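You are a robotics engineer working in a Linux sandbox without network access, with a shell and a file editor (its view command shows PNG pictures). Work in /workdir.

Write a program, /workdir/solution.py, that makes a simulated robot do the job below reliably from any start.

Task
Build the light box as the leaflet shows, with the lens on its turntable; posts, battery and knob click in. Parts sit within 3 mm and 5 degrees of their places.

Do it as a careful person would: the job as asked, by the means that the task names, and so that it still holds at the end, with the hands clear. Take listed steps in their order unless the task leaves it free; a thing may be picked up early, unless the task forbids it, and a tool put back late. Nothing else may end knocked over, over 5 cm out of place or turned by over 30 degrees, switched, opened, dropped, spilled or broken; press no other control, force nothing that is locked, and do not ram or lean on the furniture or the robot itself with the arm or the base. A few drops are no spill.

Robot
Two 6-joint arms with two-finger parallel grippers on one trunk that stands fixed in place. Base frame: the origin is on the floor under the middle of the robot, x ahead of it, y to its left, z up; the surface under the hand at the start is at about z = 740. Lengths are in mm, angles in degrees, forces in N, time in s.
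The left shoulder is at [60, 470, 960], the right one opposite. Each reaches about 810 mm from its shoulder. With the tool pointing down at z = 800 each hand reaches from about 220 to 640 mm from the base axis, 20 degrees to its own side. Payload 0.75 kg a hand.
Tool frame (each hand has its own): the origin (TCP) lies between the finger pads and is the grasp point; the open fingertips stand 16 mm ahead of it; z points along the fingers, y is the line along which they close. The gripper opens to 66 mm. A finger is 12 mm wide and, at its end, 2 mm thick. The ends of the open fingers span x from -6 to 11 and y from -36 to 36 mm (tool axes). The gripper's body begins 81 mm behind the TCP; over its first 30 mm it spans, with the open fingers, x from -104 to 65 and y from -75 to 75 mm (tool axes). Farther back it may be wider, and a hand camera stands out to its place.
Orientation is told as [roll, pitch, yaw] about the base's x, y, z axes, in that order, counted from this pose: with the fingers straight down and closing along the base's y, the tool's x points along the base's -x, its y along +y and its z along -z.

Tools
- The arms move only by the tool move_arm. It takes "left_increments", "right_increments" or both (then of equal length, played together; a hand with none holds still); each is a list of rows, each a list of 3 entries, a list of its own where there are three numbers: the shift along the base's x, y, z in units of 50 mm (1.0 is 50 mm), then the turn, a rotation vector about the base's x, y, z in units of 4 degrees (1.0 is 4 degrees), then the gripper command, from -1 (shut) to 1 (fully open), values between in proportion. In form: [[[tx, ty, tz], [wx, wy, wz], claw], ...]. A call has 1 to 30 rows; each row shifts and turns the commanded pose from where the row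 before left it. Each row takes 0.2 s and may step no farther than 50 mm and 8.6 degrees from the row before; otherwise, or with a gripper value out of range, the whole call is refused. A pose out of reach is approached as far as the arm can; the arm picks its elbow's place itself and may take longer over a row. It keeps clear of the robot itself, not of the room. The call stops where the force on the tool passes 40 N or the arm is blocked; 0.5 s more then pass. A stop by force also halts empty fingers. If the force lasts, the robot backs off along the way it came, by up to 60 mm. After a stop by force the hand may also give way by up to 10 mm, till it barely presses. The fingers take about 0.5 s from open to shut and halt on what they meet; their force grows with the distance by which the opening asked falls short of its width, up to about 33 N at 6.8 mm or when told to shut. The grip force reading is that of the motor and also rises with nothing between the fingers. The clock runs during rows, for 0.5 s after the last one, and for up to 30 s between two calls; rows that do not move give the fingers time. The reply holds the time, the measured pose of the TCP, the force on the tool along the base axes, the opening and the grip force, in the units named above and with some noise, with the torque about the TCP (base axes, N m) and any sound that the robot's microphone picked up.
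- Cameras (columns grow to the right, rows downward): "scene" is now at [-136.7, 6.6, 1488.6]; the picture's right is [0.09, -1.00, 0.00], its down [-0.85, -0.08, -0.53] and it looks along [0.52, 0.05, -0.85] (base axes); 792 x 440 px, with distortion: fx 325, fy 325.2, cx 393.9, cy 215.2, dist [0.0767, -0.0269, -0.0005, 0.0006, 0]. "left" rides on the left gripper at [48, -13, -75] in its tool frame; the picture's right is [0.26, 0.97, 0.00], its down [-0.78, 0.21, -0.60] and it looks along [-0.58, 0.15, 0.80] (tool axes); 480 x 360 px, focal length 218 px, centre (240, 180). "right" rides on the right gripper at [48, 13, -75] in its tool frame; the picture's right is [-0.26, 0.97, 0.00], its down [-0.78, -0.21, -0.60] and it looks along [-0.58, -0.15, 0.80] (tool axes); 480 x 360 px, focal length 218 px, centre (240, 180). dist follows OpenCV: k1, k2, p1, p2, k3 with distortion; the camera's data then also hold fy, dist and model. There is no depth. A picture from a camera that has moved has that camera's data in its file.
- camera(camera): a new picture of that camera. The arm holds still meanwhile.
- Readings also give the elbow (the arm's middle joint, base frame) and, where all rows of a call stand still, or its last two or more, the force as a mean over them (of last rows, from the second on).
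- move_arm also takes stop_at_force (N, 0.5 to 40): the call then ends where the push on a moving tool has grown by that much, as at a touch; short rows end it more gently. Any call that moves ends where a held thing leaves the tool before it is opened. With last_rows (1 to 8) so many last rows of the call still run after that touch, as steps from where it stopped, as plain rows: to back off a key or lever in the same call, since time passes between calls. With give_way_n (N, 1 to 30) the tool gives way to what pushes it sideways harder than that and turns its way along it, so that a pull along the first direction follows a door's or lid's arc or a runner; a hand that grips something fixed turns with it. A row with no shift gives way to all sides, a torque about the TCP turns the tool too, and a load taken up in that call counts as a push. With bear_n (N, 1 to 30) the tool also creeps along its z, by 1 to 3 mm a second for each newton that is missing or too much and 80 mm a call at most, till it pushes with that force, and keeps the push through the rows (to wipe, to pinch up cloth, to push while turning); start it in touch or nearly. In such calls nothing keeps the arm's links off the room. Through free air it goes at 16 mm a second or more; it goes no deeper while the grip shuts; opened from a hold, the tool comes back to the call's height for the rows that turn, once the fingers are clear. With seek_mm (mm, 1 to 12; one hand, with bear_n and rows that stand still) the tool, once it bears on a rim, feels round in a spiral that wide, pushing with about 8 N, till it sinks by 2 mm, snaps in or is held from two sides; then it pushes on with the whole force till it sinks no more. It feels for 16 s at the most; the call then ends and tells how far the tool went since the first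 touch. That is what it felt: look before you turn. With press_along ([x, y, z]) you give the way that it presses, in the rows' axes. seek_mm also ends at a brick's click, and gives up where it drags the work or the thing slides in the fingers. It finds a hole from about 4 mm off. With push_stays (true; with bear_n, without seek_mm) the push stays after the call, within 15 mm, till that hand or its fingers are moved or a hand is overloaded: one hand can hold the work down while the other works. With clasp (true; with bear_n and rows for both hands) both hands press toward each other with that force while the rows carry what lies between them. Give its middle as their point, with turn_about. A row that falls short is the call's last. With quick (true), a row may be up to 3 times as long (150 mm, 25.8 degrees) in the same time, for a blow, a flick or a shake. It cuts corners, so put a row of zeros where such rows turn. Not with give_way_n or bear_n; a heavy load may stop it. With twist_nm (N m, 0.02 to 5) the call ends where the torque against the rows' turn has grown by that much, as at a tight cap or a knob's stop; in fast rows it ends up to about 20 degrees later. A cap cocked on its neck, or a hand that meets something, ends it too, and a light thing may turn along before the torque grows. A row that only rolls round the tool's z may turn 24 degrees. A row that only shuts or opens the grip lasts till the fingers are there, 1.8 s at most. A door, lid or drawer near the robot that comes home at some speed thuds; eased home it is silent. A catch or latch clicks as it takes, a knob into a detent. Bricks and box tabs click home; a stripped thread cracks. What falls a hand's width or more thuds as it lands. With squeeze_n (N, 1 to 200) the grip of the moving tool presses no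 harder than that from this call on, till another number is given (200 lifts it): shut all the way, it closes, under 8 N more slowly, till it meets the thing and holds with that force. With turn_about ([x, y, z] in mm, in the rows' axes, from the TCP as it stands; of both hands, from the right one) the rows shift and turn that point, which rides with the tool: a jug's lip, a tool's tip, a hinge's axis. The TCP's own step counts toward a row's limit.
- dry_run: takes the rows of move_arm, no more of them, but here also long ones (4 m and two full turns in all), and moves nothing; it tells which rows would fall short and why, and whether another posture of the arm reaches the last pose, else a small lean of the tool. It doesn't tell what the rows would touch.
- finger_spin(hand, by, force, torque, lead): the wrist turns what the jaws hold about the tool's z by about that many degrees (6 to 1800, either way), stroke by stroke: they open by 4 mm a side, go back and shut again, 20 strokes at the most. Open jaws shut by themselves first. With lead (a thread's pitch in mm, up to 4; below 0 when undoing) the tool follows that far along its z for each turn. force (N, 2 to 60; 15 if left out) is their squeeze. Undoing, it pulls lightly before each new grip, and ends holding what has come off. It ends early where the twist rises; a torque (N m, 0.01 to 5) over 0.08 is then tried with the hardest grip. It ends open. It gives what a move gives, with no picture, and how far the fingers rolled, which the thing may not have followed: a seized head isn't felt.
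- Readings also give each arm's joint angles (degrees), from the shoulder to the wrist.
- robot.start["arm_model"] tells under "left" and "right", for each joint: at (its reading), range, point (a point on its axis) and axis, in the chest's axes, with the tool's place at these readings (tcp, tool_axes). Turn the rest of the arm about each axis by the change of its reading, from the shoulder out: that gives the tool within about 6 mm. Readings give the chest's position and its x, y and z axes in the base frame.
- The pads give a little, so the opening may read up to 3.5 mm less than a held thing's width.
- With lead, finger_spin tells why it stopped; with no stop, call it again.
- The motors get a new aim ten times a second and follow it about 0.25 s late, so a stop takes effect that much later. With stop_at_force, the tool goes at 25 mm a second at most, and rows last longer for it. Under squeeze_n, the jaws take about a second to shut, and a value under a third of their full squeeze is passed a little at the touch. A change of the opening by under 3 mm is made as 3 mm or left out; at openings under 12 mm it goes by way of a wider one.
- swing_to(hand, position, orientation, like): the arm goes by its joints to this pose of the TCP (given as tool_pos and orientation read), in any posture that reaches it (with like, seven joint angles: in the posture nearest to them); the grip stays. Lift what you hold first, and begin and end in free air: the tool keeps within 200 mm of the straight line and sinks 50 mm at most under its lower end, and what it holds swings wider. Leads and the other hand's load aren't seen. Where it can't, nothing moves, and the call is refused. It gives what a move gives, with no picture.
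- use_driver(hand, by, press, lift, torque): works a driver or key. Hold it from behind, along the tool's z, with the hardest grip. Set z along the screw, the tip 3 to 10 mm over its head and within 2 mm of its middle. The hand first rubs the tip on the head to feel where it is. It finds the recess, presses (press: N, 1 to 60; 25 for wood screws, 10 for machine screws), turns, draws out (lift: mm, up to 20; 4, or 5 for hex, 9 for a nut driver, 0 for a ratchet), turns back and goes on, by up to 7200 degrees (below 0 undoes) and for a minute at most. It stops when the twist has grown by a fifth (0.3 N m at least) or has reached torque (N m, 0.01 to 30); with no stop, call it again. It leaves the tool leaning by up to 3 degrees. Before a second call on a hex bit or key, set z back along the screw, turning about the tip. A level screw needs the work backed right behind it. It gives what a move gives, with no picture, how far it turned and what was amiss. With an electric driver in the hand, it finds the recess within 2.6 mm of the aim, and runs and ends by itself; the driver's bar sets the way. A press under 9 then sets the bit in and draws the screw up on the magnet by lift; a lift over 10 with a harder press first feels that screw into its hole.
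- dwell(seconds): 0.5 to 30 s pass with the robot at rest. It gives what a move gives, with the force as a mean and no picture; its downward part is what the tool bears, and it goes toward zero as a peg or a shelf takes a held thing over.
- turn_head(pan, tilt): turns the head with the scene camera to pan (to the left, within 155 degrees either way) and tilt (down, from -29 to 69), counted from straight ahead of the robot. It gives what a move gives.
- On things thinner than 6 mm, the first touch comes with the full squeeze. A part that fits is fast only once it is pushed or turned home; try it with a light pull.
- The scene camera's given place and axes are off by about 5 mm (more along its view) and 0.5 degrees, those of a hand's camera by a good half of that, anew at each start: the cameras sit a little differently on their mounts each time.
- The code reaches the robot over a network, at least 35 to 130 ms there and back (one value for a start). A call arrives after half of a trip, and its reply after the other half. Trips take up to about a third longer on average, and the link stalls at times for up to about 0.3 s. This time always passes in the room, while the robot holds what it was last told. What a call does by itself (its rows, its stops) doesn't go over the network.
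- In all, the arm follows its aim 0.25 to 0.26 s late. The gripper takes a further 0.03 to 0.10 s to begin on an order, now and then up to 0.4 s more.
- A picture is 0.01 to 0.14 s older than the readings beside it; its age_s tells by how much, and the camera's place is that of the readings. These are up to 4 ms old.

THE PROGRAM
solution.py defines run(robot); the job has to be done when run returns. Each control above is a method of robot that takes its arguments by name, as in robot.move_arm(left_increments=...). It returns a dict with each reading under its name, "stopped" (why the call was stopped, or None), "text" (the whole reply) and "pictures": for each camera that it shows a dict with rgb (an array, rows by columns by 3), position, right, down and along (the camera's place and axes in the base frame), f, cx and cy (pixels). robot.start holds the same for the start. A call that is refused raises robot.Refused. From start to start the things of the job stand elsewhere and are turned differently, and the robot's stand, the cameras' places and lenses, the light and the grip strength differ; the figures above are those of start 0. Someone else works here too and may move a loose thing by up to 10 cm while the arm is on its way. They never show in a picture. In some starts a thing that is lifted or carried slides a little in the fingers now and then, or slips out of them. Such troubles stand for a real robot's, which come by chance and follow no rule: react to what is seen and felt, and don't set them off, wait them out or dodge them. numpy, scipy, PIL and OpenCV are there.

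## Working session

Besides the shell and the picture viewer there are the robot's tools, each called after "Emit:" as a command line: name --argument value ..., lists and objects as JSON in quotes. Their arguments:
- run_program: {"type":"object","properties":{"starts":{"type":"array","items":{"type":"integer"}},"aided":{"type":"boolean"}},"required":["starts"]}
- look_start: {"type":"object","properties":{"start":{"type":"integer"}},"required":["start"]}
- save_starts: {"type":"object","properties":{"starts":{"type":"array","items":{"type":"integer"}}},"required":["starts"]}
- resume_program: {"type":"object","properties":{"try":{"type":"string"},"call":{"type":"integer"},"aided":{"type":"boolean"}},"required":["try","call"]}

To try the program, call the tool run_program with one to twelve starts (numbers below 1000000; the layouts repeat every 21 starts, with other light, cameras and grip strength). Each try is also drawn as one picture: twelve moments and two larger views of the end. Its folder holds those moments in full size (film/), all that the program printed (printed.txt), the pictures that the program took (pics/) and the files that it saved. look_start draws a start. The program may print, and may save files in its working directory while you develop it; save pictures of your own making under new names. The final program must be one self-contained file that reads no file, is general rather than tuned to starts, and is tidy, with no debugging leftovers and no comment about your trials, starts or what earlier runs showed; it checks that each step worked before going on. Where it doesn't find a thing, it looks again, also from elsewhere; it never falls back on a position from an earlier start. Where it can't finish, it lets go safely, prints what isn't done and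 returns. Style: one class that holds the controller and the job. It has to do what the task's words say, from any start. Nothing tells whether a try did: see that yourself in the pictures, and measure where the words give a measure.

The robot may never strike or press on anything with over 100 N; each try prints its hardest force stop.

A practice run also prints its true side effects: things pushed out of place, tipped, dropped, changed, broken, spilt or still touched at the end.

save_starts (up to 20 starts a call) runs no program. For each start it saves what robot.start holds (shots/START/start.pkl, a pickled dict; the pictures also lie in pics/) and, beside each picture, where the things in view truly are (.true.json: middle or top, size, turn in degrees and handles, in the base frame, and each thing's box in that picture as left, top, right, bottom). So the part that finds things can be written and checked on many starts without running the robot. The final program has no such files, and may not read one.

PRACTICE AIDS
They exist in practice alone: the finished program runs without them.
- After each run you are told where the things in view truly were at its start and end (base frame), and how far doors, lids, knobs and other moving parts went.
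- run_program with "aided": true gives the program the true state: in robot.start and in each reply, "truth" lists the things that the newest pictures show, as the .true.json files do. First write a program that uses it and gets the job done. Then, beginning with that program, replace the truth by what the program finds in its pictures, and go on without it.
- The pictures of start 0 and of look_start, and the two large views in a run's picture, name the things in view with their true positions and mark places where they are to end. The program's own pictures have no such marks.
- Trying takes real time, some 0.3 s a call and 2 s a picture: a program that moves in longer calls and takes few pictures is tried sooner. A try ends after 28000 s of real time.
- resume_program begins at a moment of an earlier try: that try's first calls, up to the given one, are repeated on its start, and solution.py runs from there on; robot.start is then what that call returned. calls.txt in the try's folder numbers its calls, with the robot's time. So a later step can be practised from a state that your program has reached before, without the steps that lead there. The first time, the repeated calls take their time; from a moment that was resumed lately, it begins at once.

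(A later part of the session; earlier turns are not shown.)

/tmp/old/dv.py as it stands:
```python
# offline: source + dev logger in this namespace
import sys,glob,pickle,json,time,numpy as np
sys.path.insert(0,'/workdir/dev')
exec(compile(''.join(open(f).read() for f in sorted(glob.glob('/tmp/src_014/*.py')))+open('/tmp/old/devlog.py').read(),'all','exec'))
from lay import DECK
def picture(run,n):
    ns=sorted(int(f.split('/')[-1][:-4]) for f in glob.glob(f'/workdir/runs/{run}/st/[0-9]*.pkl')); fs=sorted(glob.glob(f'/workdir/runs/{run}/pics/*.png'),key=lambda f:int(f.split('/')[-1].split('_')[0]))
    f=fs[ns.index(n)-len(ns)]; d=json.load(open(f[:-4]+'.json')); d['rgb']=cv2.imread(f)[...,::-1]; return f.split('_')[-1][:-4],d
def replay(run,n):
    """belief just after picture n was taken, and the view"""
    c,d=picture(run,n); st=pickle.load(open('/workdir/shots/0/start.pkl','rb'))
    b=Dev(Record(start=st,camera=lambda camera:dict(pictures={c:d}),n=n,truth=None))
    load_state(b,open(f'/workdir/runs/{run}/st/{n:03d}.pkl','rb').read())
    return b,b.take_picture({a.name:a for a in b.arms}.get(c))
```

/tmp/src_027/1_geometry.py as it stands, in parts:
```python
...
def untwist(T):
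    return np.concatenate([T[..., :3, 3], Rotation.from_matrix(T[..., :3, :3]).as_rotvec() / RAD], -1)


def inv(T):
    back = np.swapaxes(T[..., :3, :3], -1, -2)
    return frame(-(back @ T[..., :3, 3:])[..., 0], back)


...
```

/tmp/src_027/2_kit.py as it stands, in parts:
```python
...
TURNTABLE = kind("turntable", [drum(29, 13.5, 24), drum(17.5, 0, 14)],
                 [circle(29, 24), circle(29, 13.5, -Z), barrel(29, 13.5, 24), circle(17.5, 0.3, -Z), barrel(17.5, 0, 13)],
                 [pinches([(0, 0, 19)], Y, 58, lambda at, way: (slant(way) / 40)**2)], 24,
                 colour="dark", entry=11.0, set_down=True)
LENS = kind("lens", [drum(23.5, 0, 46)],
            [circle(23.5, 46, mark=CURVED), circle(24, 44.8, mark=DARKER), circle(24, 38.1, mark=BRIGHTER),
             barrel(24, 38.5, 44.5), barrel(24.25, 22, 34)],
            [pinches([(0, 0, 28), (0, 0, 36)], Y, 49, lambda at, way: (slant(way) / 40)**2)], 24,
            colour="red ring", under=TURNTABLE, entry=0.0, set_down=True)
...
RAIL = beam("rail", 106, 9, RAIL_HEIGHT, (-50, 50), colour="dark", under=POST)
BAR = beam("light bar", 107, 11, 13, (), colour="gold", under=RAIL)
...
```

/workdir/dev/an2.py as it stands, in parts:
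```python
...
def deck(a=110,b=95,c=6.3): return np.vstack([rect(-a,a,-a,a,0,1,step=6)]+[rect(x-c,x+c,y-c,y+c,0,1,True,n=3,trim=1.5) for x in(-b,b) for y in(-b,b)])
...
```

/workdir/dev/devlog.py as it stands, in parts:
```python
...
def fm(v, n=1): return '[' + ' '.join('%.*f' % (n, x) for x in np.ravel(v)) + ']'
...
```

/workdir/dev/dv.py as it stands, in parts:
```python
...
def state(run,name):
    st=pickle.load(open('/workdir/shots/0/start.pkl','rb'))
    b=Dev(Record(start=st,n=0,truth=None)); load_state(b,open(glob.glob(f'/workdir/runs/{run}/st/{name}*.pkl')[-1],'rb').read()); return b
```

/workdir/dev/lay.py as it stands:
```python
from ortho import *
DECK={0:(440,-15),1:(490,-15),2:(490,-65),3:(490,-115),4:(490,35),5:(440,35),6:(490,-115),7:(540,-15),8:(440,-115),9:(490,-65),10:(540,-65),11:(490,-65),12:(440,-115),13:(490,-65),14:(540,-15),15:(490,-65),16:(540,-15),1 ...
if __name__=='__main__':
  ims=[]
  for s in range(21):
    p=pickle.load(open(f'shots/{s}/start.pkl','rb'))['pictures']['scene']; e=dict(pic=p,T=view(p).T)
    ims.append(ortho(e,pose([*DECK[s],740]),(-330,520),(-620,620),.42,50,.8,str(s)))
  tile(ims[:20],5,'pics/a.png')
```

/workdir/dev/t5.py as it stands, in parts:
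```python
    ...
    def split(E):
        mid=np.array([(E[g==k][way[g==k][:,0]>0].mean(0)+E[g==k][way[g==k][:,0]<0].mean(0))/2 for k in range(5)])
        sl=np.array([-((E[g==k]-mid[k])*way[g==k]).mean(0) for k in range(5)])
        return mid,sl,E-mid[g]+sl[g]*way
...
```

```bash
cd /workdir/dev; cat > chk.py <<'E'
# usage: chk.py file  (lines: name: backdrop x,y | ... as pasted "truly, at the end" text)
import re,sys,numpy as np
NOM={'post':[(95,-95),(95,95),(-95,-95),(-95,95)],'turntable':[(0,0)],'knob':[(-11,-134)],'battery':[(37,-134)],'lens':[(0,0)],
     'backdrop':[(95,0)],'diffuser':[(0,95),(0,-95)],'rail':[(0,95),(0,-95)],'bar':[(50,0),(-50,0)]}
ZS={'post':838,'turntable':782,'knob':779,'battery':788,'lens':817,'backdrop':838,'diffuser':838,'rail':922,'bar':929}
for line in open(sys.argv[1]):
    name,text=line.split(':',1); P=[]
    for k,x,y,z in re.findall(r'(\w+) (-?\d+),(-?\d+),(-?\d+)',text): P.append((k,complex(int(x),int(y)),int(z)))
    c=np.mean([p for k,p,z in P if k=='post']); r=1
    for _ in range(3):
        pairs=[(p,min((complex(*n) for n in NOM[k]),key=lambda n:abs(c+r*n-p)),k,z) for k,p,z in P]
        F=[(p,n) for p,n,k,z in pairs if k in('post','turntable','knob','battery')]; a,b=np.array(F).T
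        r=np.sum((a-a.mean())*np.conj(b-b.mean())); r/=abs(r); c=a.mean()-r*b.mean()
    out=[(k,(p-c)/r-n,z-ZS[k]) for p,n,k,z in pairs]
    print(name,len(P),'worst %.1f'%max(np.hypot(abs(e),dz) for k,e,dz in out),' '.join('%s(%.1f,%.1f%s)'%(k,e.real,e.imag,',z%d'%dz if dz else '') for k,e,dz in out if k in('lens','rail','bar') or abs(e)>1.5 or dz))
E
cat > /tmp/e27.txt <<'E'
156: backdrop 550,-69,838 diffuser 468,35,838 diffuser 444,-153,838 turntable 455,-59,782 lens 457,-59,817 rail 445,-154,922 bar 506,-64,929 rail 467,36,922 bar 407,-53,929 post 539,-164,838 post 561,24,838 post 373,46,838 post 351,-142,838 battery 477,-195,788 knob 428,-191,779
177: backdrop 562,-72,838 diffuser 453,-151,838 diffuser 482,37,838 turntable 467,-57,782 lens 467,-57,817 rail 482,37,922 bar 419,-48,929 rail 453,-151,922 bar 518,-64,929 post 547,-166,838 post 576,22,838 post 389,51,838 post 359,-137,838 battery 484,-195,788 knob 435,-188,779
148: backdrop 552,-16,838 diffuser 455,78,838 diffuser 457,-111,838 turntable 456,-16,782 lens 456,-15,817 rail 456,79,922 bar 406,-15,929 rail 457,-111,922 bar 505,-16,929 post 553,-110,838 post 551,80,838 post 363,-112,838 post 361,78,838 battery 495,-149,788 knob 446,-150,779
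149: backdrop 553,-70,838 diffuser 475,38,838 diffuser 444,-149,838 turntable 459,-54,782 lens 458,-54,817 rail 475,38,922 bar 410,-47,929 rail 445,-148,922 bar 510,-64,929 post 538,-164,838 post 569,23,838 post 381,54,838 post 350,-133,838 battery 474,-192,788 knob 426,-185,779
151: backdrop 553,39,838 diffuser 458,133,838 diffuser 460,-57,838 turntable 458,39,782 lens 459,38,817 rail 456,134,922 bar 507,39,929 rail 460,-56,922 bar 408,38,929 post 554,-55,838 post 552,135,838 post 364,-58,838 post 362,132,838 battery 497,-94,788 knob 448,-96,779
153: backdrop 545,-104,838 diffuser 459,-205,838 diffuser 444,-16,838 turntable 451,-111,782 lens 451,-110,817 rail 443,-16,922 bar 401,-112,929 rail 457,-206,922 bar 501,-107,929 post 553,-199,838 post 539,-9,838 post 363,-213,838 post 349,-23,838
154: backdrop 597,-6,838 diffuser 518,101,838 diffuser 488,-86,838 turntable 503,7,782 lens 503,9,817 rail 517,101,922 bar 553,1,929 rail 488,-87,922 bar 454,16,929 post 583,-101,838 post 423,115,838 post 395,-73,838 post 611,87,838 battery 520,-130,788 knob 471,-124,779
160: backdrop 568,-51,838 diffuser 470,-142,838 diffuser 478,46,838 turntable 473,-48,782 lens 475,-48,817 rail 479,48,922 bar 523,-48,929 rail 469,-142,922 bar 425,-45,929 post 564,-147,838 post 573,43,838 post 383,52,838 post 374,-138,838 battery 505,-182,788 knob 456,-181,779
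161: backdrop 599,-5,838 diffuser 519,101,838 diffuser 491,-86,838 turntable 505,7,782 lens 505,9,817 rail 491,-86,922 bar 556,2,929 rail 519,102,922 bar 456,16,929 post 586,-100,838 post 424,114,838 post 397,-74,838 post 612,88,838 battery 523,-130,788 knob 474,-124,779
163: backdrop 603,-5,838 diffuser 523,101,838 diffuser 496,-87,838 turntable 509,7,782 lens 511,9,817 rail 496,-86,922 bar 560,3,929 rail 523,102,922 bar 461,15,929 post 590,-100,838 post 428,114,838 post 402,-74,838 post 616,88,838 battery 528,-130,788 knob 479,-124,779
165: backdrop 536,-15,838 diffuser 440,82,838 diffuser 440,-109,838 turntable 440,-13,782 lens 441,-13,817 rail 442,82,922 bar 493,-13,929 rail 440,-109,922 bar 391,-13,929 post 534,-109,838 post 536,81,838 post 344,-108,838 post 346,82,838 battery 476,-147,788 knob 427,-147,779
166: backdrop 603,-66,838 diffuser 528,45,838 diffuser 492,-141,838 turntable 509,-48,782 lens 510,-47,817 rail 491,-141,922 bar 560,-56,929 rail 528,46,922 bar 460,-36,929 post 585,-160,838 post 434,63,838 post 398,-124,838 post 620,27,838 battery 521,-186,788 knob 472,-178,779
E
python3 chk.py /tmp/e27.txt; python3 - <<'E' 2>&1 | cut -c1-250
from dv import *
for s in (156,177,148,149,151,153,154,160,161,163,165,166):
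    b=state(f'027_start{s}','end')
    print(s,' '.join('%s%s'%(p.name[-4:],fm((p.T-p.place)[:3,3])) for p in b.parts if p.kind in (LENS,RAIL,BAR) or p.kind is TURNTABLE) if 0 else ' '.join('%s%s'%(p.name[-4:],fm((p.T-p.place)[:3,3])) for p in b.parts if p.name in('lens','rail','light bar','turntable')), 'deck',fm(untwist(inv(b.board.T)@b.deck.T)[[0,1,5]],0))
E
cd ..; grep -h "MEASURED lens" runs/027_*/out.txt
```

```text
156 15 worst 1.4 lens(1.4,-0.0) rail(0.6,-0.8) bar(0.6,0.8) rail(0.2,0.5) bar(1.0,0.1)
177 15 worst 1.8 lens(-0.6,0.2) rail(-0.3,0.4) bar(0.6,1.7) rail(0.1,0.2) bar(0.9,1.2)
148 15 worst 1.7 lens(-0.6,0.9) rail(0.2,-0.1) bar(-0.6,1.4) rail(-0.5,-0.1) bar(-1.6,-0.6)
149 15 worst 1.8 lens(-1.4,0.4) rail(0.3,-1.1) bar(0.1,-0.6) rail(1.2,0.5) bar(1.5,-1.0)
151 15 worst 1.5 lens(1.1,-0.7) rail(-0.7,0.4) bar(-0.9,-0.3) rail(0.8,0.3) bar(0.1,-0.0)
153 13 worst 2.7 lens(0.1,1.0) rail(-1.0,0.3) bar(0.1,2.7) rail(-1.0,-0.2) bar(0.2,0.3)
154 15 worst 1.9 lens(-0.1,1.9) rail(0.1,-0.1) bar(0.5,1.4) rail(-0.7,-0.3) bar(0.4,1.5)
160 15 worst 1.8 lens(1.5,-0.5) rail(1.1,0.6) bar(-0.5,1.7) rail(-0.1,0.3) bar(1.5,0.2)
161 15 worst 2.6 lens(0.1,1.9) rail(-0.6,0.9) bar(1.6,2.1) rail(1.0,0.9) bar(0.6,2.0)
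163 15 worst 3.1 lens(1.7,2.1) rail(-0.1,1.0) bar(1.1,2.9) rail(0.9,0.9) bar(1.4,1.2)
165 15 worst 3.2 lens(1.1,0.3) rail(1.3,0.3) bar(3.1,0.7) rail(0.9,-0.7) bar(1.1,-0.2)
166 15 worst 2.9 lens(0.6,1.4) rail(-0.3,0.5) bar(1.4,2.0) rail(0.8,1.1) bar(-0.6,2.8)
156 able[-0.6 -1.1 -0.3] lens[1.3 -0.5 0.1] rail[0.1 0.7 0.6] rail[-0.6 -0.4 0.7]  bar[0.1 0.6 0.7]  bar[-0.9 -0.4 0.3] deck [-34 6 -7]
177 able[-0.6 -0.4 -0.0] lens[-0.4 -0.4 -0.4] rail[-0.4 0.3 0.5] rail[-0.7 -0.6 0.4]  bar[0.4 1.8 0.5]  bar[1.4 0.6 0.6] deck [-22 7 -9]
148 able[-0.1 -1.0 -0.5] lens[-0.6 0.9 0.1] rail[-0.7 -0.8 0.5] rail[0.4 0.3 0.3]  bar[-0.1 1.1 -0.1]  bar[-0.8 -0.6 0.1] deck [-33 -1 1]
149 able[-0.7 -0.1 -0.1] lens[-0.8 -0.5 -1.0] rail[0.9 -1.1 -0.0] rail[1.2 -1.2 0.3]  bar[1.6 -0.9 0.3]  bar[0.7 -0.7 0.3] deck [-31 10 -9]
151 able[-0.3 0.2 -0.3] lens[0.8 -1.2 -0.5] rail[-0.4 0.3 0.4] rail[0.7 0.0 0.2]  bar[0.3 -0.2 0.3]  bar[0.4 0.1 0.4] deck [-32 3 1]
153 able[-0.2 -0.7 -0.3] lens[0.1 0.1 0.1] rail[-0.5 0.3 0.3] rail[-0.6 -0.6 0.5]  bar[0.8 0.2 0.2]  bar[0.8 1.4 0.4] deck [-39 4 4]
154 able[-0.2 -0.2 -0.5] lens[-0.3 0.6 -0.2] rail[1.4 0.5 -0.2] rail[-0.8 -1.1 0.6]  bar[-0.3 0.2 0.3]  bar[0.1 0.8 0.2] deck [-37 21 -8]
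160 able[-0.3 -0.8 -0.6] lens[1.3 -0.6 0.3] rail[1.2 -0.1 0.4] rail[-0.4 0.1 -0.2]  bar[0.8 2.0 -0.4]  bar[1.6 0.6 -0.3] deck [-16 17 -2]
161 able[-0.2 -0.8 -0.9] lens[-0.2 0.2 -0.5] rail[-0.0 0.2 -0.1] rail[-0.8 -1.2 0.3]  bar[1.2 0.8 0.1]  bar[-0.2 0.5 -0.3] deck [-37 3 -7]
163 able[-1.3 -1.1 -0.0] lens[0.3 -0.4 0.0] rail[0.5 -1.4 0.3] rail[-0.0 -0.9 0.5]  bar[1.4 0.7 -0.2]  bar[1.8 1.2 0.0] deck [-35 4 -7]
165 able[0.6 -0.6 -0.2] lens[0.5 0.4 -0.6] rail[0.9 -0.7 0.1] rail[1.0 0.8 0.1]  bar[1.6 0.8 0.1]  bar[1.4 0.1 0.2] deck [0 1 -0]
166 able[0.0 -0.5 0.0] lens[-1.0 -0.4 -0.4] rail[0.3 0.1 0.2] rail[-0.5 -0.8 -0.2]  bar[0.4 1.0 0.1]  bar[-0.3 1.1 0.5] deck [-31 17 -11]
  94   172  MEASURED lens [1.2 -0.4 0.0] sure True clicked False
 113   206  MEASURED lens [2.1 -0.6 0.1] sure True clicked False
 167   280  MEASURED lens [1.2 -0.3 0.0] sure True clicked False
 112   198  MEASURED lens [1.8 -0.3 0.0] sure True clicked False
 144   256  MEASURED lens [1.3 -0.4 0.0] sure True clicked False
  90   156  MEASURED lens [0.4 0.1 0.1] sure True clicked False
 100   176  MEASURED lens [1.0 0.1 0.1] sure True clicked False
  92   165  MEASURED lens [1.9 0.0 0.0] sure True clicked False
 116   192  MEASURED lens [2.1 -0.4 0.1] sure True clicked False
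 141   216  MEASURED lens [2.3 -0.4 0.1] sure True clicked False
  95   168  MEASURED lens [1.3 0.1 0.1] sure True clicked False
 104   199  MEASURED lens [0.7 -0.5 0.0] sure True clicked False
 115   203  MEASURED lens [1.1 -0.2 0.0] sure True clicked False
  91   166  MEASURED lens [5.4 -0.0 0.1] sure True clicked False
 123   217  MEASURED lens [1.1 -0.3 0.1] sure True clicked False
 105   199  MEASURED lens [2.0 -0.5 0.1] sure True clicked False
 140   232  MEASURED lens [2.4 -0.4 0.1] sure True clicked False
 164   257  MEASURED lens [0.2 -0.2 0.1] sure True clicked False
  96   176  MEASURED lens [0.4 0.0 0.1] sure True clicked False
```

```bash
cd /workdir; for s in 163 166 177; do echo "--- $s"; sed -n '/> return_deck/,$p' runs/027_start$s/out.txt | grep -v " gap \| way " | sed -E 's/sd\[[^]]*\]//' | cut -c1-170; done
```

```text
--- 163
 781  1378  > return_deck
 790  1405   shove [23.9 2.5 0.1] gone [6.1 -8.8 -0.4] F [-15 2 2] deck [-61.3 1.5 -0.0 0.0 -0.0 5.9]
 795  1413   fit left deck n76 met0.96 chi0 [-0.5 -0.1 -0.0 0.0 0.0 -0.0]  
 801  1424   shove [23.9 2.5 0.1] gone [8.2 -9.6 0.1] F [-16 2 3] deck [-61.7 1.4 -0.0 0.0 -0.0 5.8]
 806  1432   fit left deck n76 met0.96 chi0 [0.1 -0.0 0.0 -0.0 -0.0 -0.1]  
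 812  1443   shove [23.9 2.4 0.1] gone [8.6 -5.5 -0.9] F [-16 2 3] deck [-61.6 1.4 -0.0 0.0 -0.0 5.7]
 817  1451   fit left deck n76 met0.93 chi0 [0.4 0.0 0.1 -0.0 -0.0 -0.2]  
 823  1462   shove [23.9 2.3 0.1] gone [7.9 -6.5 -0.5] F [-17 3 2] deck [-61.2 1.5 -0.0 0.0 -0.0 5.5]
 828  1470   fit left deck n76 met0.99 chi0 [0.6 -0.2 0.0 -0.0 -0.0 -0.1]  
 834  1481   shove [23.9 2.3 0.1] gone [8.2 -6.9 -0.2] F [-18 2 2] deck [-60.6 1.4 -0.0 0.0 -0.0 5.4]
 839  1489   fit left deck n76 met0.92 chi0 [0.3 0.3 0.0 -0.0 -0.0 -0.1]  
 842  1496   fit left deck n31 met0.85 chi2 [-0.8 -0.6 -0.8 0.1 0.0 -0.1]  
 845  1501   shove [23.9 2.3 0.1] gone [9.3 -7.0 0.2] F [-18 2 3] deck [-60.8 1.3 -0.1 0.0 -0.1 5.3]
 850  1510   fit left deck n76 met0.93 chi0 [0.6 0.5 -0.0 0.0 -0.0 0.1]  
 853  1517   fit left deck n34 met0.85 chi0 [-0.5 -0.2 -0.2 0.1 -0.0 -0.1]  
 856  1522   shove [23.9 2.2 0.1] gone [47.1 20.5 1.7] F [-10 4 3] deck [-60.1 1.6 -0.1 0.0 -0.1 5.1]
 861  1531   fit left deck n78 met0.49 REJECT chi1 [-3.8 -7.0 0.0 -0.0 0.0 -5.2]  
The light box is built.
 862  1538  END
--- 166
 829  1430  > return_deck
 833  1440   fit left deck n18 met0.81 chi1 [-0.1 -0.7 -0.2 0.0 0.0 -0.0]  
 836  1444   shove [24.0 1.0 -0.1] gone [5.6 -8.0 -0.5] F [-15 4 2] deck [-61.9 -3.5 -0.0 -0.0 0.0 2.9]
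 841  1451   fit left deck n41 met1.00 chi0 [-0.1 -0.3 0.1 -0.0 -0.0 -0.1]  
 844  1454   fit left deck n24 met0.93 chi0 [-0.2 -0.0 -0.3 0.0 -0.0 0.0]  
 847  1459   shove [24.0 0.9 -0.1] gone [7.3 -10.7 -0.3] F [-16 4 3] deck [-62.0 -3.8 -0.0 -0.0 0.0 2.8]
 852  1465   fit left deck n41 met0.98 chi0 [0.4 0.0 -0.0 0.0 -0.0 -0.1]  
 855  1469   fit left deck n25 met0.87 chi0 [-0.2 -0.1 -0.3 0.0 -0.0 -0.0]  
 858  1473   shove [24.0 0.9 -0.1] gone [4.7 -7.7 -1.7] F [-15 4 3] deck [-61.7 -3.9 -0.0 -0.0 0.0 2.8]
 863  1479   fit left deck n41 met1.00 chi0 [0.3 0.3 0.0 0.0 -0.0 -0.0]  
 866  1483   fit left deck n30 met0.91 chi0 [-0.2 -0.4 0.0 -0.0 -0.0 -0.0]  
 869  1487   shove [24.0 0.9 -0.1] gone [7.3 -8.8 -0.7] F [-17 4 2] deck [-61.5 -3.8 -0.0 -0.0 0.0 2.7]
 874  1494   fit left deck n41 met0.98 chi0 [0.5 -0.1 0.0 0.0 -0.0 -0.1]  
 877  1497   fit left deck n32 met0.94 chi0 [-0.1 0.0 -0.2 -0.0 -0.0 -0.0]  
 880  1502   shove [24.0 0.9 -0.1] gone [7.6 -9.1 -1.0] F [-19 3 3] deck [-61.1 -3.8 -0.0 -0.0 0.0 2.7]
 885  1508   fit left deck n41 met0.78 chi0 [0.5 0.4 -0.1 0.0 0.0 -0.2]  
 888  1511   fit left deck n28 met0.93 chi0 [-0.0 -0.3 0.0 0.0 -0.0 0.0]  
 891  1516   shove [24.0 0.8 -0.1] gone [47.2 20.9 -1.5] F [-10 4 2] deck [-60.7 -3.6 -0.0 -0.0 0.0 2.5]
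 896  1522   fit left deck n41 met0.56 chi5 [1.8 20.5 -0.4 0.0 0.0 -1.1]  
The light box is built.
 898  1532  END
--- 177
 865  1492  > return_deck
 872  1511   shove [23.9 1.6 -0.0] gone [3.9 -8.0 -1.9] F [-15 3 2] deck [-61.2 2.0 -0.0 -0.1 0.0 3.4]
 877  1520   fit left deck n75 met0.93 chi0 [-0.2 -0.1 -0.0 -0.0 0.0 -0.1]  
 880  1528   fit left deck n12 met1.00 chi0 [0.1 -0.0 0.0 0.0 -0.0 -0.0]  
 883  1532   shove [23.9 1.6 -0.0] gone [4.4 -8.0 -0.5] F [-16 3 2] deck [-61.3 1.9 -0.0 -0.1 0.0 3.3]
 888  1542   fit left deck n75 met0.95 chi0 [-0.1 -0.1 -0.0 0.0 0.0 -0.0]  
 894  1554   shove [24.0 1.5 -0.0] gone [4.2 -5.4 -2.9] F [-18 7 4] deck [-61.4 1.8 -0.0 -0.1 0.0 3.2]
 899  1564   fit left deck n75 met0.92 chi0 [0.4 -0.1 0.0 -0.0 -0.0 -0.0]  
 905  1575   shove [24.0 1.5 -0.0] gone [6.1 -5.5 -2.6] F [-19 7 2] deck [-61.0 1.8 -0.0 -0.1 0.0 3.2]
 910  1585   fit left deck n75 met0.96 chi0 [0.5 -0.3 0.1 -0.0 -0.0 -0.1]  
 916  1598   shove [24.0 1.5 -0.0] gone [4.7 -3.5 -3.0] F [-20 7 3] deck [-60.6 1.5 -0.0 -0.1 0.0 3.2]
 921  1608   fit left deck n75 met0.95 chi0 [0.2 0.2 0.0 0.0 -0.0 -0.0]  
 927  1619   shove [24.0 1.5 -0.0] gone [6.7 -5.2 -2.0] F [-21 6 2] deck [-60.4 1.7 -0.0 -0.1 0.0 3.2]
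 932  1629   fit left deck n75 met0.92 chi0 [0.2 -0.3 -0.1 0.0 0.0 -0.1]  
 938  1640   shove [24.0 1.5 -0.0] gone [4.1 -4.5 -2.5] F [-22 7 4] deck [-60.2 1.5 -0.0 -0.1 0.0 3.1]
 943  1651   fit left deck n75 met0.97 chi0 [0.4 0.3 0.0 0.0 -0.0 0.0]  
 949  1662   shove [24.0 1.5 -0.0] gone [56.6 25.2 -1.6] F [-10 8 4] deck [-59.9 1.7 -0.0 -0.1 0.0 3.1]
 954  1673   fit left deck n75 met0.87 chi1 [5.4 5.5 -0.0 0.0 0.0 3.6]  
 954  1673   ## TROUBLE the deck does not slide back
Trouble: the deck does not slide back.
 954  1673  > recover
 954  1673  > return_deck
The light box is built.
 955  1679  END
```

```bash
cd /workdir; for s in 165 153; do echo "--- $s"; sed -n '/===== 13/,/> review/p' runs/027_start$s/out.txt | grep -v " way \|fit .* deck" | sed -E 's/sd\[[^]]*\]//' | cut -c1-190; done
```

```text
--- 165
 651  1095  ===== 13 light bar deck [444.1 -15.7 769.8 0.1 0.0 -0.8]
 651  1095  > examine light bar
 653  1101   gap right 66.0 -> 66.0
 654  1101   detect light bar 0.80 [121.5 -362.0 -15.5] yaw177
 654  1101   fit right light bar n82 met0.67 chi14 [11.9 -0.9 -1.7 -6.1 0.6 1.3]  err[1.4 1.0 -0.7] t0
 654  1101  > examine light bar
 656  1104   detect light bar 0.76 [67.5 -311.0 -15.5] yaw179
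 656  1104   fit right light bar n109 met0.69 chi4 [8.6 -0.4 0.1 -0.0 -0.0 0.6]  err[1.0 0.2 0.7] t0
 656  1104  > pick  cost3.7 pad[0 -0 10] way[0.50 -0.00 -0.87]
 657  1106   gap right 38.0 -> 37.8
 659  1110   fit right light bar n56 met0.73 chi0 [-0.4 0.1 -0.2 -0.0 0.0 -0.0]  err[1.2 0.1 0.7] t0
 660  1112   slide right [525.5 -328.1 792.6] short [0.5 -0.3 -3.8] F [3 1 -2] gap 37.8 
 661  1113   steer right err [2.9 0.4 4.1] F [8 2 -1] 
 662  1114   steer right err [1.3 0.5 0.2] F [10 4 -1] 
 663  1115   gap right 0 -> 21.1
 664  1117   slide right [508.4 -327.9 788.3] short [3.9 -0.2 5.4] F [2 1 -4] gap 21.1 feet[151.6 -311.0 -4.3 -38.4 -311.6 -0.2]
 665  1117   fit right light bar n36 met0.94 chi2 [0.1 0.3 -1.8 -0.1 1.0 0.4]  err[1.6 -0.9 -2.3] t1
 665  1117  > insert right
 667  1123   fit right light bar n36 met0.78 chi0 [0.0 0.1 0.3 0.0 -0.3 -0.0]  err[0.2 -0.9 -2.1] t1
 667  1123   uncertainty 1.27
 669  1130   fit left rail n55 met0.98 chi2 [-0.8 -0.7 1.0 -0.2 0.1 0.0]  err[0.6 0.2 -6.0] t0
 669  1130   fit left rail n42 met0.93 chi2 [-0.2 0.7 0.5 -0.0 -0.1 0.2]  err[-1.0 0.2 -6.0] t0
 669  1130   fit left light bar n85 met0.68 chi2 [1.5 -0.5 0.4 -0.1 -0.1 -0.0]  err[-0.1 0.4 -1.8] t1
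 669  1130   uncertainty 0.70
 670  1132   slide right [494.1 -25.4 962.9] short [2.1 1.3 -1.0] F [1 1 -2] gap 21.1 feet[47.7 -96.3 177.4 47.8 93.7 176.5]
 671  1132   fit left light bar n85 met0.75 BOLD(0.37) chi1 [-0.0 0.6 2.5 -0.1 -1.0 0.0]  err[-0.8 0.1 -0.0] t1
 672  1134   steer right err [0.5 1.8 0.0 -0.5 1.7 5.7] F [-1 -0 1] feet[50.5 -93.1 172.0 49.5 96.8 177.7]
 673  1135   steer right err [0.7 1.3 -2.3 -0.3 1.2 3.0] F [2 1 2] feet[50.7 -93.7 167.7 49.7 96.2 173.0]
 674  1136   steer right err [0.7 0.5 -1.4 -0.3 0.5 3.6] F [2 2 1] feet[50.7 -94.4 166.6 49.7 95.5 171.6]
 675  1137   steer right err [-0.0 -0.2 -1.3 -0.3 -0.3 3.3] F [5 3 1] feet[50.0 -95.2 160.2 49.7 94.7 164.8]
 676  1138   steer right err [0.2 -0.2 -1.3 0.5 -0.2 3.4] F [3 2 1] feet[50.2 -95.1 157.5 50.5 94.8 162.2]
 677  1138   fit left light bar n86 met0.71 chi1 [-0.3 -0.2 -1.8 -0.0 0.4 0.1]  err[-0.5 -0.0 -0.4] t1
 678  1139   steer right err [-0.1 0.2 -0.6 -0.0 0.2 2.7] F [-1 0 -0] feet[49.9 -94.8 153.1 50.0 95.2 156.3]
 679  1139   fit left light bar n83 met0.71 chi0 [-0.2 -0.1 0.3 0.0 -0.0 -0.1]  err[-1.0 -0.6 -0.5] t1
 680  1141   steer right err [0.7 0.5 2.5 0.9 0.4 6.2] F [-1 -0 0] feet[50.7 -94.5 153.5 50.9 95.4 157.2]
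 681  1141   fit left light bar n84 met0.73 chi0 [-0.1 -0.1 -0.5 -0.1 0.0 -0.0]  err[-0.1 -0.2 -0.6] t1
 682  1142   bear 6 feet[50.4 -95.5 151.2 50.6 94.5 150.5] F [-4 -5 8] gap 21.1
 683  1142   fit left light bar n79 met0.69 chi0 [-0.2 -0.2 0.2 -0.1 -0.1 -0.1]  err[-0.3 -0.2 -1.4] t0
 684  1144   steer right err [2.0 -0.1 3.1 1.3 -0.1 -0.9] F [-8 -5 1] feet[52.1 -95.1 153.1 51.3 94.9 149.1]
 686  1144   fit left light bar n79 met0.70 chi1 [0.7 0.3 0.4 -0.0 -1.0 -0.3]  err[-0.1 -0.1 -1.6] t1
 688  1147   gap right 38.0 -> 38.1
 689  1149   slide right [497.5 -45.5 978.4] short [-0.6 -0.5 -1.1] F [4 3 -1] gap 38.1 
 690  1149  fit left light bar n86 met0.77 chi3 [0.5 -2.2 -0.5 0.1 -0.2 -0.1]  err[-1.2 -0.1 -1.0] t0
 691  1149  fit right light bar n58 met0.83 chi4 [-0.1 -0.7 -0.3 -0.0 0.1 0.1]  err[-0.9 -0.0 -1.3] t0
 691  1149  MEASURED light bar [2.2 -0.8 0.1] sure True clicked False
 691  1149  ===== 14 light bar deck [444.2 -15.7 769.8 0.1 0.0 -0.7]
Trouble: the light bar can't be brought to its place.
 691  1149  > recover
 691  1149  ===== 14 light bar deck [444.2 -15.7 769.8 0.1 0.0 -0.7]
 691  1149  > examine light bar
 694  1160   gap right 66.0 -> 66.0
 695  1160   detect light bar 0.98 [101.5 -361.1 -15.5] yaw179
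 695  1160   fit right light bar n74 met0.89 chi5 [-9.0 0.8 -0.9 -0.3 0.3 -1.3]  err[0.7 -0.0 -0.1] t0
 695  1160  > pick  cost3.3 pad[-12 -0 10] way[-0.26 0.00 -0.97]
 696  1162   gap right 38.0 -> 38.1
 698  1165   fit right light bar n52 met1.00 chi1 [-0.2 0.1 -0.0 -0.2 -0.0 0.1]  err[0.7 -0.1 -0.1] t0
 699  1167   slide right [555.3 -380.2 798.7] short [-1.6 -0.9 0.2] F [-3 -2 1] gap 38.1 
 700  1168   steer right err [-1.6 -0.8 -0.8] F [1 1 2] 
 701  1170   steer right err [0.1 0.2 1.1] F [-4 -1 2] 
 702  1171   gap right 0 -> 21.1
 703  1172   slide right [564.3 -380.3 790.9] short [-2.0 0.0 -3.1] F [4 1 -4] gap 21.1 feet[207.3 -365.4 5.2 17.4 -359.0 3.1]
 704  1172   fit right light bar n43 met1.00 chi0 [-0.2 0.1 0.5 0.1 -0.5 0.2]  err[1.3 -0.4 -0.5] t1
 704  1172  > insert right
 707  1183   fit right light bar n43 met0.98 chi0 [-0.3 0.0 -0.1 0.0 -0.1 -0.0]  err[0.2 1.8 0.6] t1
 707  1183   uncertainty 1.69
 709  1189   fit left rail n80 met0.88 chi1 [1.0 -0.5 -0.3 -0.0 0.0 0.1]  err[-0.4 0.1 -6.0] t0
 709  1189   fit left rail n104 met0.90 chi6 [-0.8 0.6 -0.0 -0.2 -0.3 0.0]  err[-1.3 -0.8 -6.1] t0
 709  1189   fit left light bar n102 met0.94 chi2 [0.9 -0.6 0.2 0.1 0.1 0.1]  err[-0.4 0.4 0.1] t1
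 709  1189   uncertainty 0.72
 710  1191   slide right [394.4 -0.7 966.1] short [-1.7 -2.6 -3.6] F [-5 -6 -2] gap 21.1 feet[-48.3 97.9 180.6 -47.9 -92.1 178.1]
 711  1191   fit left light bar n103 met0.85 chi0 [0.2 0.0 -0.1 -0.0 -0.0 -0.0]  err[-0.2 0.2 -0.2] t1
 712  1192   steer right err [-0.9 -0.7 -0.7 -0.6 -0.7 -0.1] F [6 8 0] feet[-50.9 94.3 171.3 -50.6 -95.7 171.9]
 713  1194   steer right err [0.7 0.1 2.6 -0.1 0.1 2.2] F [4 6 1] feet[-49.3 95.1 164.1 -50.1 -94.9 163.7]
 714  1194   steer right err [0.9 0.1 3.1 -0.1 0.1 2.4] F [6 7 0] feet[-49.1 95.1 161.2 -50.2 -94.9 160.6]
 715  1194   fit left light bar n103 met0.97 chi1 [1.0 0.1 -0.9 0.0 -0.0 -0.0]  err[-0.6 -1.4 -0.5] t1
 716  1196   steer right err [1.5 -0.7 0.8 -0.1 -0.7 -0.1] F [4 5 0] feet[-48.5 94.3 155.2 -50.1 -95.7 154.3]
 717  1196   fit left light bar n102 met0.98 chi0 [0.8 -0.0 -0.3 0.1 -0.1 -0.0]  err[-0.4 -1.0 -1.0] t1
 718  1197   steer right err [1.5 -0.9 1.1 -0.5 -0.9 0.3] F [4 5 2] feet[-48.5 94.1 152.1 -50.5 -95.9 151.3]
 719  1198   steer right err [1.5 -0.9 1.7 -0.5 -0.9 0.5] F [5 5 3] feet[-48.5 94.1 151.7 -50.5 -95.9 150.5]
 721  1199   fit left light bar n102 met0.96 chi0 [0.1 0.1 -0.2 -0.0 -0.4 0.0]  err[-0.4 -1.5 -1.5] t1
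 723  1201   gap right 38.0 -> 38.1
 724  1203   slide right [394.4 -12.4 985.8] short [-0.2 1.3 -3.7] F [0 2 -3] gap 38.1 
 725  1203  fit left light bar n105 met1.00 chi1 [0.6 0.5 -0.7 0.0 -0.0 -0.6]  err[-0.6 -1.0 -1.1] t0
 726  1203  fit right light bar n52 met0.98 chi4 [-1.0 0.5 0.8 -0.1 0.2 -0.0]  err[-0.3 -0.4 -0.6] t0
 726  1203  MEASURED light bar [0.7 -0.1 0.6] sure True clicked False
 726  1203  > review
--- 153
 524   880  ===== 13 light bar deck [454.4 -109.4 768.4 -0.1 0.1 4.3]
 524   880  > examine light bar
 526   886   gap right 66.0 -> 66.0
 527   886   detect light bar 1.00 [46.5 -365.0 -15.5] yaw0
 527   886   fit right light bar n86 met0.77 chi8 [10.9 0.2 -0.1 -0.0 -0.4 -0.0]  err[-3.5 0.5 0.3] t0
 527   886  > examine light bar
 529   893   detect light bar 0.95 [102.0 -318.5 -15.5] yaw177
 529   893   fit right light bar n86 met0.88 chi5 [-6.8 -0.3 -2.6 -1.1 1.0 0.2]  err[-0.6 0.5 -1.7] t0
 529   893  > pick  cost2.7 pad[0 -0 10] way[0.26 -0.00 -0.97]
 530   895   gap right 38.0 -> 37.7
 533   903   fit right light bar n56 met0.98 BOLD(0.88) chi1 [2.8 -0.3 -0.7 0.0 -0.0 0.0]  err[-0.9 0.1 0.2] t0
 534   905   slide right [546.0 -478.2 798.6] short [-0.2 0.8 0.8] F [-4 -0 2] gap 37.7 
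 535   906   steer right err [-0.1 0.0 -0.2] F [-5 0 1] 
 536   907   steer right err [0.6 0.1 0.4] F [-5 0 1] 
 537   908   gap right 0 -> 21.1
 538   910   slide right [555.0 -478.1 790.8] short [-0.4 -0.9 -1.2] F [-0 0 -5] gap 21.1 feet[-23.7 -367.6 2.9 165.8 -380.9 3.8]
 539   910   fit right light bar n39 met0.97 chi0 [0.6 0.1 -0.4 0.1 -0.1 0.2]  err[-1.8 -0.1 -0.7] t0
 539   910  > insert right
 541   916   fit right light bar n38 met0.95 chi0 [0.5 -0.1 -0.2 0.1 0.1 -0.0]  err[0.5 -0.9 0.5] t1
 541   916   uncertainty 2.19
 543   923   fit left rail n62 met0.93 chi0 [0.0 -0.1 -0.4 -0.3 0.0 0.0]  err[1.4 0.1 -6.0] t0
 543   923   fit left rail n95 met0.89 chi3 [-0.8 0.2 1.2 -0.0 0.1 -0.1]  err[1.0 0.2 -5.8] t0
 543   923   fit left light bar n102 met0.97 chi2 [1.3 0.1 0.2 0.1 0.6 -0.1]  err[1.5 -0.2 -0.2] t1
 543   923   uncertainty 0.56
 544   925   slide right [504.4 -105.6 964.5] short [0.3 -0.6 -2.2] F [11 7 2] gap 21.1 feet[49.6 -94.4 177.9 50.0 95.6 178.4]
 545   925   fit left light bar n98 met0.93 chi1 [0.1 0.1 -0.1 0.0 0.0 -0.0]  err[0.9 -0.5 -0.4] t0
 546   926   steer right err [-0.2 0.4 -0.0 -0.1 0.4 0.7] F [10 7 1] feet[49.8 -94.6 172.0 49.9 95.4 172.7]
 547   927   steer right err [-0.3 0.8 0.3 -0.7 0.7 1.9] F [10 6 0] feet[49.8 -94.2 161.8 49.3 95.8 163.4]
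 548   928   steer right err [0.1 0.1 -1.7 -0.5 0.0 -0.1] F [9 6 0] feet[50.1 -94.9 155.7 49.5 95.0 157.3]
 549   928   fit left light bar n93 met0.96 chi1 [-0.7 -0.3 -0.6 -0.0 0.2 0.1]  err[1.4 -0.8 -0.6] t1
 550   930   steer right err [0.7 -0.5 0.7 0.7 -0.5 2.0] F [9 6 3] feet[50.7 -95.5 151.7 50.6 94.5 153.0]
 551   930   fit left light bar n94 met0.99 chi0 [0.0 0.0 -0.0 -0.0 0.1 -0.1]  err[0.8 -0.6 -1.2] t1
 552   931   steer right err [0.6 -0.5 0.9 1.1 -0.4 2.0] F [9 6 4] feet[50.5 -95.5 150.9 51.1 94.5 152.0]
 554   932   fit left light bar n95 met0.95 chi0 [0.0 0.2 0.0 -0.1 0.6 0.0]  err[1.0 -1.5 -1.0] t1
 556   934   gap right 38.0 -> 38.1
 557   936   slide right [505.1 -118.1 983.8] short [0.3 0.2 -1.4] F [1 1 -3] gap 38.1 
 558   936  fit left light bar n105 met0.98 chi0 [-0.4 -0.5 -0.4 0.1 0.2 -0.1]  err[0.8 -0.4 -0.8] t0
 559   936  fit right light bar n56 met0.93 chi3 [0.6 0.7 0.4 -0.1 -0.2 -0.0]  err[0.8 -0.0 -0.5] t0
 559   936  MEASURED light bar [0.5 -0.0 0.2] sure True clicked False
 559   936  ===== 14 light bar deck [454.2 -108.8 768.2 -0.1 0.1 4.3]
 559   936  > pick  cost5.9 pad[-36 -0 10] way[-0.00 -0.00 -1.00]
 561   942   fit right light bar n46 met1.00 chi1 [-0.7 0.2 -0.3 -0.4 0.1 -0.1]  err[-0.2 -0.3 -1.7] t0
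 562   944   slide right [642.0 -435.0 797.7] short [2.8 0.0 2.8] F [-4 0 2] gap 38.1 
 563   944   steer right err [1.7 -0.1 3.0] F [-11 -0 1] 
 564   946   steer right err [3.1 0.1 2.7] F [-4 0 1] 
 565   947   gap right 0 -> 21.1
 566   948   slide right [642.8 -434.1 788.7] short [-2.2 -0.6 -5.1] F [5 0 -4] gap 21.1 feet[218.0 -344.5 5.3 29.7 -320.0 1.6]
 567   948   fit right light bar n36 met1.00 chi1 [-1.0 0.3 0.3 0.0 -0.4 0.3]  err[0.2 -1.1 -1.5] t0
 567   948  > insert right
 569   955   fit right light bar n36 met0.83 chi1 [0.3 -0.4 0.2 0.2 0.1 -0.2]  err[0.8 -1.6 -0.6] t2
 569   955   uncertainty 1.36
 572   965   fit left rail n71 met0.87 chi1 [0.2 0.1 0.1 -0.1 0.1 -0.1]  err[1.5 0.1 -5.9] t0
 572   965   fit left rail n45 met0.77 chi0 [-0.1 0.1 0.4 -0.0 0.0 0.0]  err[0.9 0.2 -5.6] t0
 572   965   fit left light bar n110 met0.93 chi3 [-1.5 0.4 1.0 0.3 -0.6 -0.0]  err[1.1 -0.1 0.9] t2
 572   965   uncertainty 0.55
 573   967   slide right [401.7 -71.6 965.3] short [0.6 0.5 2.3] F [-3 -4 -1] gap 21.1 feet[-50.3 94.4 173.4 -51.8 -95.6 174.6]
 574   967   fit left light bar n109 met0.88 chi0 [0.0 0.0 -0.1 0.1 0.0 0.0]  err[1.6 0.3 0.3] t1
 575   968   steer right err [-0.2 -0.2 -1.2 -1.6 -0.3 0.2] F [-2 -2 0] feet[-50.2 94.8 170.8 -51.6 -95.2 172.2]
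 576   969   steer right err [0.5 0.5 0.1 -0.6 0.4 1.2] F [0 1 0] feet[-49.5 95.4 170.1 -50.6 -94.6 171.2]
 577   970   steer right err [0.6 0.5 -0.5 -0.3 0.5 0.3] F [1 2 2] feet[-49.4 95.5 161.0 -50.3 -94.5 161.8]
 578   971   steer right err [0.7 0.6 -0.1 -0.1 0.6 0.7] F [1 1 1] feet[-49.3 95.6 155.7 -50.0 -94.4 156.5]
 579   971   fit left light bar n128 met0.95 chi0 [0.3 0.1 -0.2 0.4 -0.1 -0.1]  err[1.9 -0.7 0.4] t1
 580   973   steer right err [1.2 0.7 1.6 0.2 0.6 2.1] F [1 1 3] feet[-48.8 95.6 152.6 -49.7 -94.4 153.1]
 581   973   fit left light bar n128 met0.95 chi0 [-0.1 0.1 -0.1 0.4 -0.0 -0.1]  err[1.2 -0.2 0.2] t0
 582   974   steer right err [1.5 0.9 2.1 0.2 0.8 2.7] F [2 3 9] feet[-48.4 95.8 152.1 -49.8 -94.2 152.7]
 584   975   fit left light bar n128 met0.96 chi0 [0.1 0.2 -0.5 0.3 0.2 0.0]  err[1.7 -0.7 -0.2] t0
 586   977   gap right 38.0 -> 38.1
 587   979   slide right [403.3 -70.2 990.7] short [0.2 0.5 1.7] F [-6 -7 -3] gap 38.1 
 588   979  fit left light bar n134 met0.96 chi3 [-1.3 1.1 0.4 0.5 0.1 -0.3]  err[1.4 -0.7 -0.1] t0
 589   979  fit right light bar n46 met0.93 chi1 [0.2 -0.5 0.3 0.0 0.1 0.1]  err[1.0 -0.7 0.2] t0
 589   979  MEASURED light bar [1.5 0.7 0.6] sure True clicked False
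 589   979  > review
```

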